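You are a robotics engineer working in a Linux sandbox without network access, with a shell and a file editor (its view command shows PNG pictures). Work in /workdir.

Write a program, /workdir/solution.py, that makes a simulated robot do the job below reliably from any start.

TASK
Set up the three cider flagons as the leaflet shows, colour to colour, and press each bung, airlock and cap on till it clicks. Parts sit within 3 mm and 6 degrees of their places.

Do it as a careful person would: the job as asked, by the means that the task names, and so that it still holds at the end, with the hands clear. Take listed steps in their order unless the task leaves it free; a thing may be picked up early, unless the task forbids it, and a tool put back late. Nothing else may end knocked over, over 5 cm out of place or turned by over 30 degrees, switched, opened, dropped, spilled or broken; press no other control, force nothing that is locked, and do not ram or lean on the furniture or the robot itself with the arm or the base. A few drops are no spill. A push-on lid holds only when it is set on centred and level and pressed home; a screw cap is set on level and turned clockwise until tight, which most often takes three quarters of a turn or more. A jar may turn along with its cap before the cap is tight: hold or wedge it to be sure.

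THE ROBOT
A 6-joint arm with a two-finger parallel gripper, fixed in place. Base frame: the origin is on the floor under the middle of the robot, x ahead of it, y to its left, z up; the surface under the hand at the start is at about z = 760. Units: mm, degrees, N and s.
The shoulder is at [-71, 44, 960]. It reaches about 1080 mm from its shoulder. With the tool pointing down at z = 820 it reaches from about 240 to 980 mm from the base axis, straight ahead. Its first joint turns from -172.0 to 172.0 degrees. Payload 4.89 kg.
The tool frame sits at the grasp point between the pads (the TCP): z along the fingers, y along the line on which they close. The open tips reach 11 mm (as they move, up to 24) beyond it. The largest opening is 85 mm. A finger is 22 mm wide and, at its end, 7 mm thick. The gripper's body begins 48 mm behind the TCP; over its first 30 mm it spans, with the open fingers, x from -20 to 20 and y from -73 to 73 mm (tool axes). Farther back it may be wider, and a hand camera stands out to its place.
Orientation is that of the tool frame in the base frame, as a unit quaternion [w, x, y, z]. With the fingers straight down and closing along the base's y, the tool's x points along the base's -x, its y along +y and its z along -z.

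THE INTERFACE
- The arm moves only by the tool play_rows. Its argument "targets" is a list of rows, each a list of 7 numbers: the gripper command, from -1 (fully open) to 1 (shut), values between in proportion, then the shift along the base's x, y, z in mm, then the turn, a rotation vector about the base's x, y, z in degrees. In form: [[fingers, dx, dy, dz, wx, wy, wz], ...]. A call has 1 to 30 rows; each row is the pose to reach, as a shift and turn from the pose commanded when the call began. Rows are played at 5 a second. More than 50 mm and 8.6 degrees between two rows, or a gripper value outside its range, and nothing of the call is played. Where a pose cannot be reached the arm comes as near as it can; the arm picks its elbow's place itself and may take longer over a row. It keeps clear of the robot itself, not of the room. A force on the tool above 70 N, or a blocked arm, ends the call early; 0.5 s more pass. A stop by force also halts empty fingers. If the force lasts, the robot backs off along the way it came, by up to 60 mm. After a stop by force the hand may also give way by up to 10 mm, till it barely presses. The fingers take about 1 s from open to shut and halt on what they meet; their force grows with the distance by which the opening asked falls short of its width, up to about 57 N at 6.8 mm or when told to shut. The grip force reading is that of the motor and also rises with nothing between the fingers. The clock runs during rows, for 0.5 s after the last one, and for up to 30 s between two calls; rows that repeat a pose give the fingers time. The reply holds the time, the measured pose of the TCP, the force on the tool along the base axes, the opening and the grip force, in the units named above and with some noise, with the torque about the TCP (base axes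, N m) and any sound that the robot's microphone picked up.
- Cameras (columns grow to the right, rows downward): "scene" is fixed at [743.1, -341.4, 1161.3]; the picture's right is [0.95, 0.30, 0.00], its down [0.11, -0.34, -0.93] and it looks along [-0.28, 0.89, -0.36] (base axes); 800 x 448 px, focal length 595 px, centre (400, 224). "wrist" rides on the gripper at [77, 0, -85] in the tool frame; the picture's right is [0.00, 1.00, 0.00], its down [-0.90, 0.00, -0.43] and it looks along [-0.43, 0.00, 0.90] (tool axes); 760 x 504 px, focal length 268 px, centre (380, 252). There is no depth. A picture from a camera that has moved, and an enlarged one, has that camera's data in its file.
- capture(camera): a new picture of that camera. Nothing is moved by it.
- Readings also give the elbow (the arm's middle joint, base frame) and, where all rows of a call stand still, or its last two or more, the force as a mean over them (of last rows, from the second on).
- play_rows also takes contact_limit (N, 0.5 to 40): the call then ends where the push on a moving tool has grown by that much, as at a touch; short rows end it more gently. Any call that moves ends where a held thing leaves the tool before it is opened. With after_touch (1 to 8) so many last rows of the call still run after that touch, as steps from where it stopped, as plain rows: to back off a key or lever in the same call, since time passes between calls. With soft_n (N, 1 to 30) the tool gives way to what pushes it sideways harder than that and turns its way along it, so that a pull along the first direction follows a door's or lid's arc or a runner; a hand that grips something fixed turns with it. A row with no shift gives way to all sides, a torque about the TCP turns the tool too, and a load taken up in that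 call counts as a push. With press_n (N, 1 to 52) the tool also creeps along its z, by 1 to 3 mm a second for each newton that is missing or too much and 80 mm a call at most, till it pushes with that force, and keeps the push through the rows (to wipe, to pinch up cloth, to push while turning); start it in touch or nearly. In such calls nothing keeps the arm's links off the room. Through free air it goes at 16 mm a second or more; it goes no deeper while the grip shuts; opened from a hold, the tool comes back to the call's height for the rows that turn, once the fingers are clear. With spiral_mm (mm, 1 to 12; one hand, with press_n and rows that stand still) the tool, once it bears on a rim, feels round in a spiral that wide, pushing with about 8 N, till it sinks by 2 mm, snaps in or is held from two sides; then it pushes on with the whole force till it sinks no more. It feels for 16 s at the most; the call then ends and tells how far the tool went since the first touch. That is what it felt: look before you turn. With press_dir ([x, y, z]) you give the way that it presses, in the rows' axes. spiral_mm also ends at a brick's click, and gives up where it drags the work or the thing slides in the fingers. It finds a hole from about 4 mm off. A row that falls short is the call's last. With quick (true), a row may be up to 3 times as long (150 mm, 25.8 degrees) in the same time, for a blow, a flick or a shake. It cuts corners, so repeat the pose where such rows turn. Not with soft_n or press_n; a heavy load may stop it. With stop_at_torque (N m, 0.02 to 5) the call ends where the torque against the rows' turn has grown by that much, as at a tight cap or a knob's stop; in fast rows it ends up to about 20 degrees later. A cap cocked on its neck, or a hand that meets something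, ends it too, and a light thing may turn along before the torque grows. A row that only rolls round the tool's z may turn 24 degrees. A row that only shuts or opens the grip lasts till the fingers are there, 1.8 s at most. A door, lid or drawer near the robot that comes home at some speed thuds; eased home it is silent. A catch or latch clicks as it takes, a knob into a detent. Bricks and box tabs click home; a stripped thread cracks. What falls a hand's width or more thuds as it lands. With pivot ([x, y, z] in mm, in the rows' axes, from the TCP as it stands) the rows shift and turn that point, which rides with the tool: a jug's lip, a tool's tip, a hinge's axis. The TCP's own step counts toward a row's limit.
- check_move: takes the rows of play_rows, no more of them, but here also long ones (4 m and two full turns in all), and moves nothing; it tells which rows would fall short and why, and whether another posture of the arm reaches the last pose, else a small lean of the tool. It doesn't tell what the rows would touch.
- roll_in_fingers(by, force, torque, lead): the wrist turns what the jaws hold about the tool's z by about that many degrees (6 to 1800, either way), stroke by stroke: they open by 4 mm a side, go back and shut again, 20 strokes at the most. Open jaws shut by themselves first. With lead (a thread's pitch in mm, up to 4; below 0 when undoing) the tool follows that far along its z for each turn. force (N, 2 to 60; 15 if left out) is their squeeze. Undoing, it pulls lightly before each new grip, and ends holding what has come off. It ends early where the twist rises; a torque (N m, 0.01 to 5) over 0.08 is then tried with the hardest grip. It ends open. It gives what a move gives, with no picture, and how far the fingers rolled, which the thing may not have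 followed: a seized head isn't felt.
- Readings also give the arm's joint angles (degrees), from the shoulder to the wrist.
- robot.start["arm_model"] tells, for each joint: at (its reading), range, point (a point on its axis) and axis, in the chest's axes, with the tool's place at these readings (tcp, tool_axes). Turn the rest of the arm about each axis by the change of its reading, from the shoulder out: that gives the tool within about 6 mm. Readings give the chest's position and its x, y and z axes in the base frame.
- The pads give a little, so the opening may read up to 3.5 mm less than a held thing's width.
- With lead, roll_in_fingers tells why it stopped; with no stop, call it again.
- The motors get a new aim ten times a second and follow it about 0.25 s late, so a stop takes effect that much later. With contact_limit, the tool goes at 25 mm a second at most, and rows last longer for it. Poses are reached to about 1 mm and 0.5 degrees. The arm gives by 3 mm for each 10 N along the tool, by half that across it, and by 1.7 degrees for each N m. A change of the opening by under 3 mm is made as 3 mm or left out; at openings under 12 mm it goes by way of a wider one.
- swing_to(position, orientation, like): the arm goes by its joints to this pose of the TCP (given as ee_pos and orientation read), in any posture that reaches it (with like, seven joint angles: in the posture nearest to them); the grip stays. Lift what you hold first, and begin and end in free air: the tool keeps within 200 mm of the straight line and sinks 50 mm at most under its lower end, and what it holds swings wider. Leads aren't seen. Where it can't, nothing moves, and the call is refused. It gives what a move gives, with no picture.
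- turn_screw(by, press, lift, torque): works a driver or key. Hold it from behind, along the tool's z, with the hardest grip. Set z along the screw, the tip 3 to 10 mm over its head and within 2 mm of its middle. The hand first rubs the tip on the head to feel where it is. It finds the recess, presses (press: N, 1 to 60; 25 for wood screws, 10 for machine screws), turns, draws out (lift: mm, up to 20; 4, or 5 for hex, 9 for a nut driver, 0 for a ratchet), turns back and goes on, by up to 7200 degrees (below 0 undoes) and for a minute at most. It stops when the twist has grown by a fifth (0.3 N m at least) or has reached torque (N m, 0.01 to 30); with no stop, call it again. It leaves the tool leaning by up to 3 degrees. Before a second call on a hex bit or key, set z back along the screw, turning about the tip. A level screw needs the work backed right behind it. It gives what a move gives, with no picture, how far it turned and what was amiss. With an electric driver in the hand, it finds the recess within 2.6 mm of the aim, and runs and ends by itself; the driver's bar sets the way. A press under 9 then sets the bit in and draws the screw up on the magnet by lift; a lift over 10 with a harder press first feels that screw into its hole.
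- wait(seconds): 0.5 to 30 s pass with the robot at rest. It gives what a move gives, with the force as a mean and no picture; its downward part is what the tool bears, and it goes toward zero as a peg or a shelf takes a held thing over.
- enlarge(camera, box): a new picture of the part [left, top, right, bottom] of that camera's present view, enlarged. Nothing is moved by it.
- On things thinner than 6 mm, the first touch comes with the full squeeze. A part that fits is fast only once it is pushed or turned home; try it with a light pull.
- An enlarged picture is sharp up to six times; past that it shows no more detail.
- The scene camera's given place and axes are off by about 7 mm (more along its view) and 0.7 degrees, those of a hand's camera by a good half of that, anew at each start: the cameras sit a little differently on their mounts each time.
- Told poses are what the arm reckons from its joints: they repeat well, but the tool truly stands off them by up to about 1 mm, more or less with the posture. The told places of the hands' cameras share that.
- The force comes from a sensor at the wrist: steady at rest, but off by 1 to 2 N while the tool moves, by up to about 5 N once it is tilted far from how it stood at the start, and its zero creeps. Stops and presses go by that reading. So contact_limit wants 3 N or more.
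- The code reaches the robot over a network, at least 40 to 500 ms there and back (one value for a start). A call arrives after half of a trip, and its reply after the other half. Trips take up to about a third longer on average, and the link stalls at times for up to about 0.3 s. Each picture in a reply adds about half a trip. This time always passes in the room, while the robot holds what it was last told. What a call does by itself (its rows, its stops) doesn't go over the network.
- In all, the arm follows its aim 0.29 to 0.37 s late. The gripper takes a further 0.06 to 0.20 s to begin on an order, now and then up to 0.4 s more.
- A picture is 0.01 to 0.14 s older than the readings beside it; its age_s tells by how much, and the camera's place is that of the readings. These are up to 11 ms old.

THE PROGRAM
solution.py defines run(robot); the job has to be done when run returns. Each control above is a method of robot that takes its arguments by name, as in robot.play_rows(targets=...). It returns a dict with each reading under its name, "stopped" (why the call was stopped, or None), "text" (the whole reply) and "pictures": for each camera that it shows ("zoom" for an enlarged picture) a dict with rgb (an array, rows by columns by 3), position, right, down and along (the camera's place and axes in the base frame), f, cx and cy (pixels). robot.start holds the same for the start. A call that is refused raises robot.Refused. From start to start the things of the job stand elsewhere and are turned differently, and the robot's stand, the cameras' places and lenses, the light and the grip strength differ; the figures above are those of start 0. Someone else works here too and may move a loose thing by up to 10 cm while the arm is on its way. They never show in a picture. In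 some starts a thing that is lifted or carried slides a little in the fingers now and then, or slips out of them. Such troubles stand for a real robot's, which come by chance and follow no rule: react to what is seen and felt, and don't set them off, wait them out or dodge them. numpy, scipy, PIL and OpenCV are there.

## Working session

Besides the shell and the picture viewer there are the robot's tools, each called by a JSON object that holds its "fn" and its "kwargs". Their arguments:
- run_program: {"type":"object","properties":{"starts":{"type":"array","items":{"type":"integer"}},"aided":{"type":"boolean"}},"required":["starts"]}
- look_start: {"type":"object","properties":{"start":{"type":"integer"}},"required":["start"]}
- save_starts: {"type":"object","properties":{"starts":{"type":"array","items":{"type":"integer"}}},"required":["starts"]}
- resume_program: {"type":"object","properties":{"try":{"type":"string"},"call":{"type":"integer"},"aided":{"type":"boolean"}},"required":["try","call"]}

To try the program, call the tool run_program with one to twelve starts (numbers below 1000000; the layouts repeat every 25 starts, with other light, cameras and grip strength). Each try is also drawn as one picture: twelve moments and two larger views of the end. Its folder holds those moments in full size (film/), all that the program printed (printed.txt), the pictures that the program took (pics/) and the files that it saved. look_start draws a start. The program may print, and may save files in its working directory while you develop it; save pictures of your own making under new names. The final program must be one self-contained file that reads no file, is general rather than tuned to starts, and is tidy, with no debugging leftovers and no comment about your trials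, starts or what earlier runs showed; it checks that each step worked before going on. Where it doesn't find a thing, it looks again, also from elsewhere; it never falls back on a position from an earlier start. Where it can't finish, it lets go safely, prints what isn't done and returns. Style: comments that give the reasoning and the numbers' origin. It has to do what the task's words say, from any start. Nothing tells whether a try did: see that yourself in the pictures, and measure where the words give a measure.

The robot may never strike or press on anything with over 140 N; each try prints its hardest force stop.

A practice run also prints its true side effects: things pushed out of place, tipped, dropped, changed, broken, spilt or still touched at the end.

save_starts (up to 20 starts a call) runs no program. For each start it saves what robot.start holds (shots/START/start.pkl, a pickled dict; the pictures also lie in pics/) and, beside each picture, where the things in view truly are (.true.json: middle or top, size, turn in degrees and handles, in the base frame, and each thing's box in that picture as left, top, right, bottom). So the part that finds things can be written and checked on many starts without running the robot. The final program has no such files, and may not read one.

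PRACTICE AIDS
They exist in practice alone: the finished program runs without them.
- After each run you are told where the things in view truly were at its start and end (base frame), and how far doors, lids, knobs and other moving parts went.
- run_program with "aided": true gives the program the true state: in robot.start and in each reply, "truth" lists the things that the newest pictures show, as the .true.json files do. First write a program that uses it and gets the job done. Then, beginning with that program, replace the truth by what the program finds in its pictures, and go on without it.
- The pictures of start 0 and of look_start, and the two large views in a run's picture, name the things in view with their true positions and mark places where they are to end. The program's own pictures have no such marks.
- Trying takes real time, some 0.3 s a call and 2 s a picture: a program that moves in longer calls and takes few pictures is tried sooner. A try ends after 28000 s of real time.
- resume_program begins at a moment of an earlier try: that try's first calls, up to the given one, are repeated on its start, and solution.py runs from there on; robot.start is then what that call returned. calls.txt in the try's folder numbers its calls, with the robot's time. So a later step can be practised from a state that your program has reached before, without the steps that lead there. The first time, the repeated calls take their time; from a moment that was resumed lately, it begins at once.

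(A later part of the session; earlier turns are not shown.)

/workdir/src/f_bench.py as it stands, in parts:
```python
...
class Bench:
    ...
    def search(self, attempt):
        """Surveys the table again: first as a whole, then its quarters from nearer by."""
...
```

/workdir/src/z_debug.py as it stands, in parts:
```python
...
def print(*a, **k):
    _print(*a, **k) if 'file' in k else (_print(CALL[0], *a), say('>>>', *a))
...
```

View /workdir/runs/034_start17/film.png

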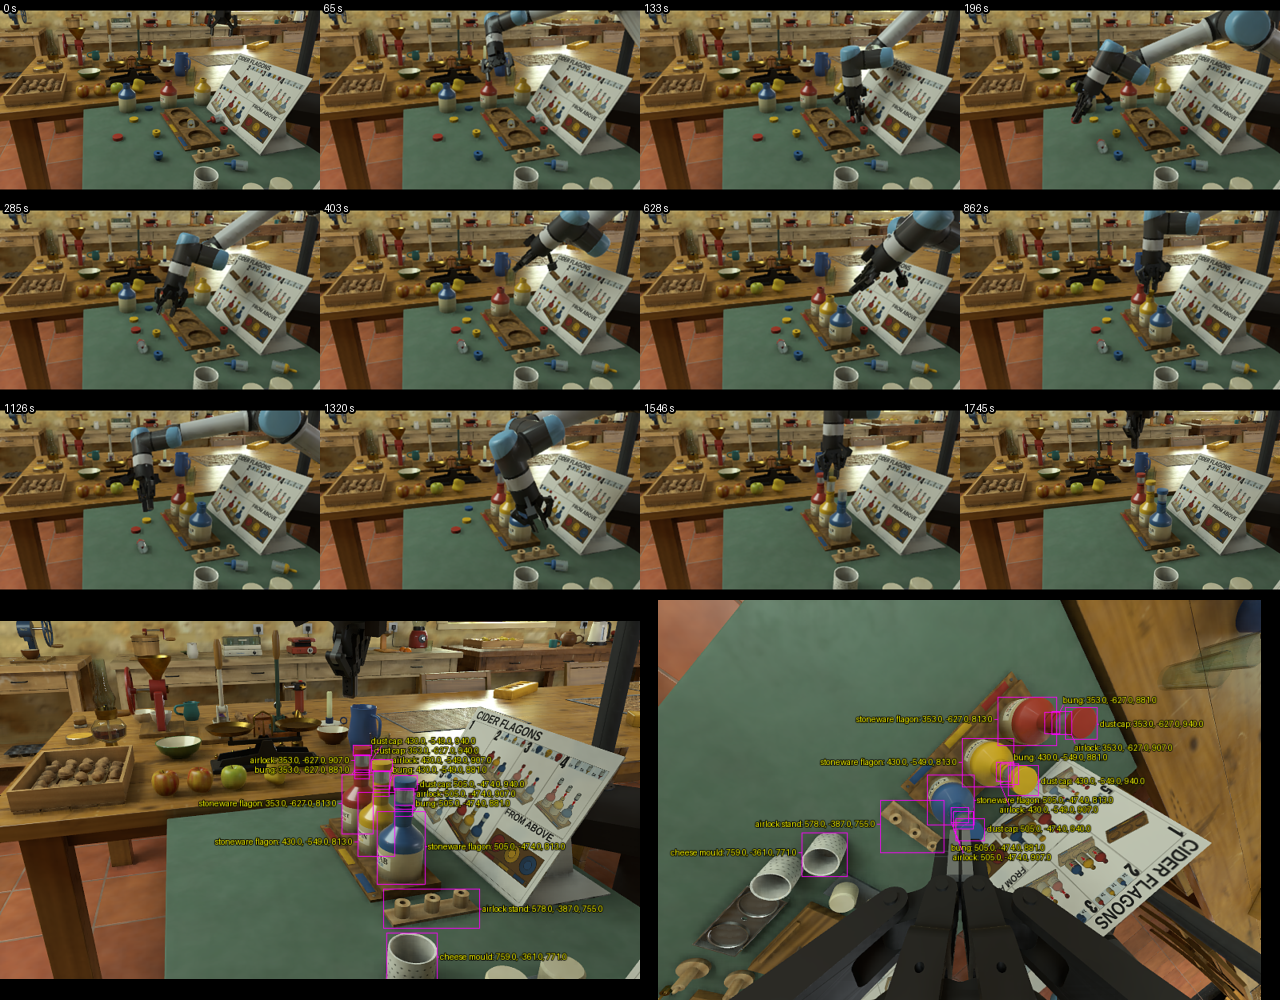

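```bash
cd /workdir; awk '($1>=166 && $1<=186)' runs/034_start17/trace.txt | cut -c1-230; python - <<'E'
import re,glob,numpy as np
for f in sorted(glob.glob('/workdir/runs/02[78]*/trace.txt')+glob.glob('/workdir/runs/03[14]*/trace.txt')):
    bad=[]
    for l in open(f):
        m=re.search(r'miss \[(.*?)\]',l); v=np.array(m[1].split(),float)
        if 'stopped' not in l and (np.hypot(v[0],v[1])>3 or v[2]<-3): bad.append((int(l.split()[0]),v.round().tolist()))
    if bad: print(f[14:-10],len(bad),bad[:5])
E
```

```text
166 t421.3 n3 d [0. 0. 0.] at [ 257.3 -655.   917.2] miss [11.7  4.5  0.1] F [-3.   0.4 -1.6] T [0.09, -0.21, -0.14] gap 52.3/0  
167 t426.0 n20 d [-96.9  63.7   2.5] at [ 159.9 -591.8  919.9] miss [11.2  4.   0.3] F [ 0.1 -0.  -0.3] T [0.05, -0.01, 0.01] gap 52.3/0  
168 t427.2 n3 d [0. 0. 0.] at [ 160.  -591.8  919.9] miss [11.3  4.   0.3] F [ 0.1 -0.1 -0.3] T [0.06, 0.01, 0.02] gap 52.3/0  
170 t430.7 n12 d [-12.9  34.4  67. ] at [ 147.5 -557.1  987. ] miss [11.7  4.3  0.4] F [1.6 0.1 0.8] T [0.06, 0.2, -0.08] gap 52.3/0  
173 t435.3 n18 d [124.7  -8.6 -36.9] at [ 272.1 -565.6  950. ] miss [11.6  4.4  0.2] F [-1.1  0.1 -1.4] T [-0.07, -0.03, 0.09] gap 52.3/0  
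176 t439.1 n10 d [-36.9  15.8  -7.8] at [ 235.  -549.5  942.5] miss [11.4  4.7  0.6] F [-1.3 -0.1 -1.2] T [0.03, -0.03, 0.07] gap 52.3/0  
179 t443.7 n18 d [-20.3 -76.4  -0.3] at [ 214.8 -626.   941.9] miss [11.5  4.6  0.2] F [-2.1  0.6 -1.6] T [0.05, -0.17, -0.03] gap 52.3/0  
182 t447.4 n19 d [-188.7   68.4   -3.1] at [  77.5 -573.4  939.5] miss [ 62.9 -11.2   0.9] F [0.9 0.3 0.3] T [-0.02, 0.11, -0.01] gap 52.3/0  
184 t452.3 n20 d [182.5 -63.4 -21.5] at [ 260.3 -636.4  916.9] miss [ 63.2 -10.8  -0.2] F [-3.6  0.2 -2.6] T [0.14, 0.0, -0.08] gap 52.3/0  
186 t453.8 n3 d [0. 0. 0.] at [ 260.3 -636.4  916.9] miss [ 63.2 -10.8  -0.2] F [-3.6  0.3 -2.6] T [0.13, 0.02, -0.05] gap 52.3/0  
027_start4 1 [(505, [-0.0, 0.0, -3.0])]
028_start4 38 [(115, [14.0, 8.0, 11.0]), (118, [15.0, 8.0, 11.0]), (121, [14.0, 8.0, 12.0]), (123, [14.0, 8.0, 12.0]), (124, [14.0, 8.0, 11.0])]
031_start17 16 [(184, [12.0, 4.0, 0.0]), (187, [12.0, 4.0, -0.0]), (188, [12.0, 3.0, -0.0]), (190, [12.0, 3.0, -0.0]), (191, [12.0, 3.0, 0.0])]
034_start17 15 [(160, [11.0, 4.0, 0.0]), (163, [12.0, 4.0, 0.0]), (164, [12.0, 4.0, 0.0]), (166, [12.0, 4.0, 0.0]), (167, [11.0, 4.0, 0.0])]
```

```bash
cd /workdir; ls; wc -l src/*; cat build.sh; cat src/a_base.py
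```

```text
__pycache__
build.sh
dev.py
dims.py
dry.py
dry_a.txt
dry_b.txt
dry_c.txt
dry_d.txt
ed.py
found.pkl
mont.py
mount0.npy
old
pics
runs
shots
solution.py
src
start0
summ.py
t.py
t10.py
t11.py
t12.py
t12_026_start1.pkl
t12_026_start8.pkl
t13.py
t14.py
t15.py
t16.py
t17.py
t18.py
t19.py
t2.py
t20.py
t21.py
t3.py
t4.py
t5.py
t6.py
t7.py
t8.py
t9.py
tools.py
v
   269 src/a_base.py
   166 src/b_shapes.py
   266 src/c_see.py
   320 src/d_find.py
   305 src/e_plan.py
   289 src/f_bench.py
   236 src/g_hand.py
   325 src/h_job.py
    84 src/z_debug.py
  2260 total
#!/bin/bash
cd /workdir; cat src/[a-h]_*.py > solution.py; [ "$1" = dev ] && cat src/z_debug.py >> solution.py; python -m py_compile solution.py; wc -l solution.py
from collections import Counter
from contextlib import contextmanager, suppress
from copy import copy
from functools import cache
from itertools import combinations, islice, pairwise, permutations, product, takewhile
from operator import itemgetter
from typing import NamedTuple

import cv2
import numpy as np
from scipy import ndimage
from scipy.spatial import ConvexHull
from scipy.spatial.transform import Rotation

# ------------------------------------------------------------------------------------------
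# Small geometry. Lengths are mm, angles degrees, forces N. A pose is a pair (point, axes).
# ------------------------------------------------------------------------------------------

UP = np.array([0.0, 0.0, 1.0])


class Trouble(Exception):
    """A step did not work; the message says what was seen or felt."""


def unit(v):
    return np.asarray(v, float) / np.linalg.norm(v)


def turn(rotvec):
    return Rotation.from_rotvec(np.asarray(rotvec, float), degrees=True).as_matrix()


def rotvec(matrix):
    return Rotation.from_matrix(matrix).as_rotvec(degrees=True)


def heading(degrees):
    return np.array([np.cos(np.radians(degrees)), np.sin(np.radians(degrees)), 0.0])


def heading_of(v):
    return np.degrees(np.arctan2(v[1], v[0]))


def wrap(degrees):
    return (degrees + 180.0) % 360.0 - 180.0


def angle_between(a, b):
    return np.degrees(np.arctan2(np.linalg.norm(np.cross(a, b)), np.dot(a, b)))


def axes_about(axis):
    """Right-handed axes (as columns) whose third is the given direction."""
    first = unit(np.cross(axis, UP if abs(axis[2]) < 0.9 else [0.0, 1.0, 0.0]))
    return np.column_stack([first, np.cross(axis, first), axis])


def turn_between(a, b):
    """By how many degrees two poses are turned against each other."""
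    return np.linalg.norm(rotvec(a[1] @ b[1].T))


def shortest_turn(a, b):
    """The least rotation that takes direction a to direction b."""
    normal = np.cross(a, b)
    if np.linalg.norm(normal) < 1e-9:
        normal = axes_about(a)[:, 0]
    return turn(unit(normal) * angle_between(a, b))


def tool_down(yaw, lean=0.0):
    """Tool axes with the fingers down and the camera looking toward the heading `yaw`.
    A positive lean tips the hand toward that heading, which raises the camera."""
    return turn(UP * yaw) @ np.diag([-1.0, 1.0, -1.0]) @ turn([0.0, lean, 0.0])


def between(a, b, share):
    """The pose that share of the straight way from pose a to pose b."""
    return a[0] + share * (b[0] - a[0]), turn(share * rotvec(b[1] @ a[1].T)) @ a[1]


def shifted(pose, by):
    return pose[0] + by, pose[1]


def twisted(pose, centre, degrees, axis=UP):
    """The pose turned about an axis through a point."""
    spin = turn(axis * degrees)
    return centre + spin @ (pose[0] - centre), spin @ pose[1]


def compose(outer, inner):
    return outer[0] + outer[1] @ inner[0], outer[1] @ inner[1]


def inverse(pose):
    return -pose[1].T @ pose[0], pose[1].T


# ------------------------------------------------------------------------------------------
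# The arm
# ------------------------------------------------------------------------------------------

FULL_GAP = 85.0


def tip_reach(gap):
    """How far the fingertips stand out beyond the TCP: each finger swings on a 57 mm link,
    which gives the 11 mm (open) to 24 mm (nearly shut) of the gripper's description."""
    return 24.4 - 57.0 + np.sqrt(57.0 ** 2 - (gap / 2 - 5.4) ** 2)


class Kinematics:
    """Closed-form kinematics from robot.start["arm_model"], for planning only. All motion stays
    in the posture of the start (elbow up, wrist not flipped), so no singular pose is crossed."""

    def __init__(self, start):
        model = start["arm_model"]
        real = [0, 1, 3, 4, 5, 6]                      # the model's third joint is a dummy
        points = np.array(model["point"])[real] + start["chest position"]
        side = np.array(model["axis"][1])
        in_plane = points - np.outer((points - points[0]) @ side, side)
        self.base = points[0]
        self.upper = np.linalg.norm(in_plane[2] - in_plane[1])
        self.fore = np.linalg.norm(in_plane[3] - in_plane[2])
        self.side_shoulder, self.side_fore, _, self.side_wrist = (points[1:5] - points[0]) @ side
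        along, out = np.array(model["axis"][6]), -np.array(model["axis"][5])
        self.wrist = (points[5] - points[4]) @ out
        self.hand = (np.add(model["tcp"], start["chest position"]) - points[4]) @ along
        self.limits = np.array(model["range"])[real]
        # Stay 4 degrees inside the stops, 12 short of the stretched elbow and 18 from the
        # wrist's singular poses: near these, small steps of the tool need large ones of the joints.
        self.limits += [4.0, -4.0]
        self.limits[2, 0] = max(self.limits[2, 0], 12.0)
        self.limits[4] = [18.0, 162.0]

    def joints(self, pose, slack=0.0):
        """The six joint angles for a tool pose, or None where it is out of reach."""
        point, axes = pose
        along = axes[:, 2]
        centre = point - self.hand * along - self.base
        radius = np.hypot(centre[0], centre[1])
        if radius < self.side_wrist + 60:
            return None
        q1 = wrap(heading_of(centre) - np.degrees(np.arcsin(self.side_wrist / radius)))
        ahead = heading(q1)
        side = np.array([-ahead[1], ahead[0], 0.0])
        out = np.cross(along, side)
        q5 = np.degrees(np.arctan2(np.linalg.norm(out), along @ side))
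        out /= np.linalg.norm(out) + 1e-12
        wrist = centre - self.wrist * out
        r, z = wrist @ ahead, wrist[2]
        cosine = (r * r + z * z - self.upper ** 2 - self.fore ** 2) / (2 * self.upper * self.fore)
        if abs(cosine) > 1:
            return None
        bend = np.arccos(cosine)
        q2 = np.degrees(np.arctan2(r, z) - np.arctan2(self.fore * np.sin(bend),
                                                      self.upper + self.fore * cosine))
        q3 = np.degrees(bend)
        q4 = q2 + q3 + np.degrees(np.arctan2(out[2], out @ ahead))
        q6 = np.degrees(np.arctan2(axes[:, 0] @ np.cross(out, along), -axes[:, 0] @ out))
        q = np.array([q1, q2, q3, q4, q5, q6])
        inside = np.all(q >= self.limits[:, 0] - slack) and np.all(q <= self.limits[:, 1] + slack)
        return q if inside else None

    def _chain(self, q):
        s, c = np.sin(np.radians(q)), np.cos(np.radians(q))
        ahead, side = np.array([c[0], s[0], 0.0]), np.array([-s[0], c[0], 0.0])
        fore, rise = np.radians(q[1] + q[2]), np.radians(q[3] - q[1] - q[2])
        elbow = self.base + self.upper * (s[1] * ahead + c[1] * UP)
        wrist = elbow + self.fore * (np.sin(fore) * ahead + np.cos(fore) * UP)
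        out = np.cos(rise) * ahead + np.sin(rise) * UP
        along = c[4] * side - s[4] * np.cross(out, side)
        centre = wrist + self.side_wrist * side + self.wrist * out
        x = -c[5] * out + s[5] * np.cross(out, along)
        pose = centre + self.hand * along, np.column_stack([x, np.cross(along, x), along])
        return pose, side, elbow, wrist, out, centre

    def pose(self, q):
        return self._chain(q)[0]

    def balls(self, q):
        """The arm behind the gripper as balls (centres, radii), after the housings' outlines."""
        pose, side, elbow, wrist, out, centre = self._chain(q)
        along, bend = pose[1][:, 2], wrist + self.side_wrist * side
        links = [(self.base + self.side_shoulder * side, elbow + self.side_shoulder * side, 62, 7),
                 (elbow - 10 * side, elbow + (self.side_shoulder + 25) * side, 68, 4),
                 (elbow + self.side_fore * side, wrist + self.side_fore * side, 48, 10),
                 (wrist - 25 * side, bend, 50, 5),
                 (bend - 30 * out, centre, 50, 5),
                 (centre - 30 * along, centre + 80 * along, 48, 5)]
        centres = np.vstack([np.linspace(a, b, n) for a, b, _, n in links])
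        return centres, np.concatenate([np.full(n, float(r)) for _, _, r, n in links])


class Arm:
    """Absolute moves on top of play_rows, which counts from the pose last commanded."""

    def __init__(self, robot):
        self.robot = robot
        self.kinematics = Kinematics(robot.start)
        self.reading = robot.start
        self.aim = self.pose
        self.opening = FULL_GAP
        self.clicks = Counter()      # for each set of parts, how many of its fits are fast
        self.busy_with = None        # the set that sounds are put down to

    @property
    def pose(self):
        w, x, y, z = self.reading["orientation"]
        return np.array(self.reading["ee_pos"], float), Rotation.from_quat([x, y, z, w]).as_matrix()

    @property
    def gap(self):
        return self.reading["finger_gap"]

    @property
    def grips(self):
        return self.gap > self.opening + 1.2

    @property
    def force(self):
        return np.array(self.reading.get("mean force") or self.reading["force"], float)

    def listen(self, reply):
        """A fit snaps as it takes, and pops if it lets go again. Returns the reply."""
        for line in reply["text"].splitlines():
            if line.startswith("heard:"):
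                self.clicks[self.busy_with] += line.count("snap") + line.count("click") - line.count("pop")
        return reply

    def follow(self, poses, step=45.0, rest=0, **options):
        """Goes straight from pose to pose, `step` mm and 8 degrees a row at most, and stands
        still for `rest` rows. Returns why it was stopped, or None."""
        rows, last = [], self.aim
        for pose in poses:
            count = int(np.ceil(max(np.linalg.norm(pose[0] - last[0]) / step,
                                    turn_between(pose, last) / 8.0, 1e-6)))
            rows += [between(last, pose, (i + 1) / count) for i in range(count)]
            last = pose
        rows += [last] * rest
        fingers = float(np.clip(1 - 2 * self.opening / FULL_GAP, -1, 1))
        while rows:
            # 20 rows keep a call's turn under 180 degrees; the still rows stay with the last call.
            count = 20 if len(rows) > 20 + rest else len(rows)
            part, rows = rows[:count], rows[count:]
            targets = [[fingers, *(p - self.aim[0]).tolist(), *rotvec(r @ self.aim[1].T).tolist()]
                       for p, r in part]
            self.reading = self.listen(self.robot.play_rows(targets=targets, **options))
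            if self.reading["stopped"]:
                self.aim = self.pose                   # a stop makes the pose reached the aim
                return self.reading["stopped"]
            self.aim = part[-1]
        return None

    def rest(self, rows=3):
        return self.follow([], rest=rows)

    def open_to(self, opening):
        self.opening = float(np.clip(opening, 0, FULL_GAP))
        self.rest(3)

    def home_in(self, pose):
        """Takes out what the arm misses its aim by, beyond the half millimetre of its own friction."""
        miss = pose[0] - self.pose[0]
        if np.linalg.norm(miss[:2]) > 0.6:
            self.follow([shifted(self.aim, 0.7 * miss)], rest=1)
```

```bash
cd /workdir; cat src/z_debug.py
```

```text
# ---- development only
import pickle, time, traceback, os
np.set_printoptions(precision=1, suppress=True, linewidth=200, legacy='1.25')
LOG = []; TRUTH = {'now': [], 'clock': 0}; CALL = [0]; JOB = []
SAY = open('say.txt', 'w'); TRACE = open('trace.txt', 'w')
class Spy:
    def __init__(s, r): s._r = r; s.start = r.start; s.Refused = r.Refused
    def __getattr__(s, n):
        f = getattr(s._r, n)
        def g(**kw):
            out = f(**kw); CALL[0] += 1
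            if out.get('pictures') and 'truth' in out: TRUTH['now'] = out['truth']
            TRUTH['clock'] = out.get('clock') or TRUTH['clock']
            extra = [l for l in out['text'].splitlines() if l.startswith('heard')]
            if n == 'play_rows':
                r = np.array(kw['targets'][-1]); aim = JOB[0].arm.aim[0] + r[1:4]
                print(CALL[0], 't%.1f' % TRUTH['clock'], 'n%d' % len(kw['targets']), 'd', r[1:4], 'at', np.array(out['ee_pos']), 'miss', out['ee_pos'] - aim, 'F', np.array(out.get('mean force') or out['force']),
                      'T', out['wrist_torque'], 'gap %.1f/%.0f' % (out['finger_gap'], out['gripper_force']), kw.get('contact_limit', ''), (out['stopped'] or '')[:60], *extra, file=TRACE, flush=True)
                if extra or out['stopped'] and 'as much as was asked' not in out['stopped']:
                    say('   !', extra, (out['stopped'] or '')[:150], 'F', out['force'])
            return out
        return g
def say(*a): print('%d t%.0f' % (CALL[0], TRUTH['clock']), *a, flush=True, file=SAY)
_print = print
def print(*a, **k):
    _print(*a, **k) if 'file' in k else (_print(CALL[0], *a), say('>>>', *a))
def err(thing):
    nm = {'flagon': 'stoneware flagon', 'cap': 'dust cap', 'stand': 'airlock stand'}.get(thing.kind, thing.kind)
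    if thing.kind == 'flagon': thing = Thing('flagon', thing.colour, thing.pose)
    ts = [t for t in TRUTH['now'] if t['name'] == nm]
    if not ts: return 'tilt %.0f' % angle_between(thing.axis, UP)
    t = min(ts, key=lambda t: np.linalg.norm(t['centre'] - thing.middle))
    s = 'err %s tilt %.0f/%d' % (thing.middle - t['centre'], angle_between(thing.axis, UP), t['tilt'])
    if thing.kind == 'flagon':
        s += ' label %.0f' % wrap(heading_of(thing.pose[1][:, 0]) - t['yaw'] + 90)
        s += ''.join(' bungrel %.0f' % ((b['yaw'] - t['yaw'] + 45) % 90 - 45) for b in TRUTH['now'] if b['name'] == 'bung' and np.hypot(*np.subtract(b['centre'], t['centre'])[:2]) < 5)
    return s
def dump(t): return None if t is None else (t.kind, t.colour, t.pose, len(t.pieces), t.freedom)
def hook(name, after=None, before=None):
    f = getattr(Job, name)
    def g(self, *a, **k):
        if before: before(self, *a)
        r = f(self, *a, **k)
        if after: after(self, r, *a)
        return r
    setattr(Job, name, g)
def logview(j, v, about=None):
    LOG.append(dict(call=CALL[0], zoom=about is not None, told=v.told, f=v.f, centre=v.centre, hand=v.hand.pose, gap=j.arm.gap, mount=j.camera.mount.copy(), mat=j.camera.mat,
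                    about=dump(about), things=[dump(t) for t in j.things()], held=dump(j.held), truth=TRUTH['now']))
hook('look', logview)
hook('work', before=JOB.append)
hook('find_furniture', lambda j, r: say('survey: level %.1f' % j.table.level, 'mount', j.camera.mount.round(2).tolist(), 'missing', j.missing(), 'cpu %.0f' % time.process_time()))
hook('search', lambda j, r, a: say('search', a, 'missing', j.missing()))
MATCH = [0]
hook('inspect', lambda j, r, k: say('inspect', r, 'at', j.table.tray.local(r.middle), err(r), 'm%.2f' % MATCH[0], 'free' if r.freedom is LOOSE else ''))
hook('inspect_stack', lambda j, r, c: say('  stack', c, 'astray %.1f' % j.astray(c), err(r), j.table.tray.local(r.pose[0])))
hook('park', before=lambda j, k: say('PARK', k))
hook('take', before=lambda j, p, t: say('  take cost %.1f lean %.0f/%.0f open %d/%d' % (t.cost, angle_between(t.take[1][:, 2], -UP), angle_between(t.leave[1][:, 2], -UP), t.take_opening, t.leave_opening)))
def b_held(j): j._h = j.held.at(j.held.pose)
hook('look_at_held', lambda j, v: say('  held gap %.1f/%.0fN' % (j.arm.gap, j.arm.reading['gripper_force']), 'm%.2f' % MATCH[0], 'moved', j.held.middle - j._h.middle, rotvec(j.held.pose[1] @ j._h.pose[1].T), err(j.held.at(compose(j.arm.pose, j.held.pose)))), b_held)
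def stack_err(j):
    s = j.held and j.stacks.get(j.held.colour)
    return 'stack %s %s' % (j.table.tray.local(s.pose[0])[:2], err(s)[:20]) if s else ''
hook('sink', lambda j, r, *a: say('  sunk to %.1f' % r, 'F', j.arm.force, 'gap', j.arm.gap, stack_err(j)))
hook('hand_at', lambda j, r, p, h, *a: say('  hand at', p, h, 'lean %.0f' % angle_between(r[1][:, 2], -UP)))
hook('press', lambda j, r, p: say('  pressed', p, 'clicked' if j.has_clicked(p) else 'SILENT'))
hook('twist_home', lambda j, r, p: say('  twisted home', p))
hook('centre_bung', lambda j, r, p: say('  centred', p))
hook('put_aside', before=lambda j: say('PUT ASIDE', j.held))
hook('put_down', before=lambda j: say('PUT DOWN', j.held))
hook('ways_to_leave', lambda j, r, *a: r and say('  replanned', len(r), '%.1f' % min(w[0] for w in r)))
_refit, _read = refit, read_label
def refit(*a, **k):
    MATCH[0] = _refit(*a, **k); return MATCH[0]
def read_label(*a):
    r = _read(*a); say('  label %.2f' % r, a[0].colour, err(a[0])); return r
_run = run
def run(robot):
    try: _run(Spy(robot))
    except Exception: print(traceback.format_exc())
    pickle.dump(LOG, open('log.pkl', 'wb')); print('end t %.0f cpu %.0f' % (TRUTH['clock'], time.process_time()))
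hook('push', lambda j, r, p, t, h: say('  pushed to %.1f' % (j.arm.pose[0][2] - t[0][2]), 'F', j.arm.force, 'gap', j.arm.gap))
```

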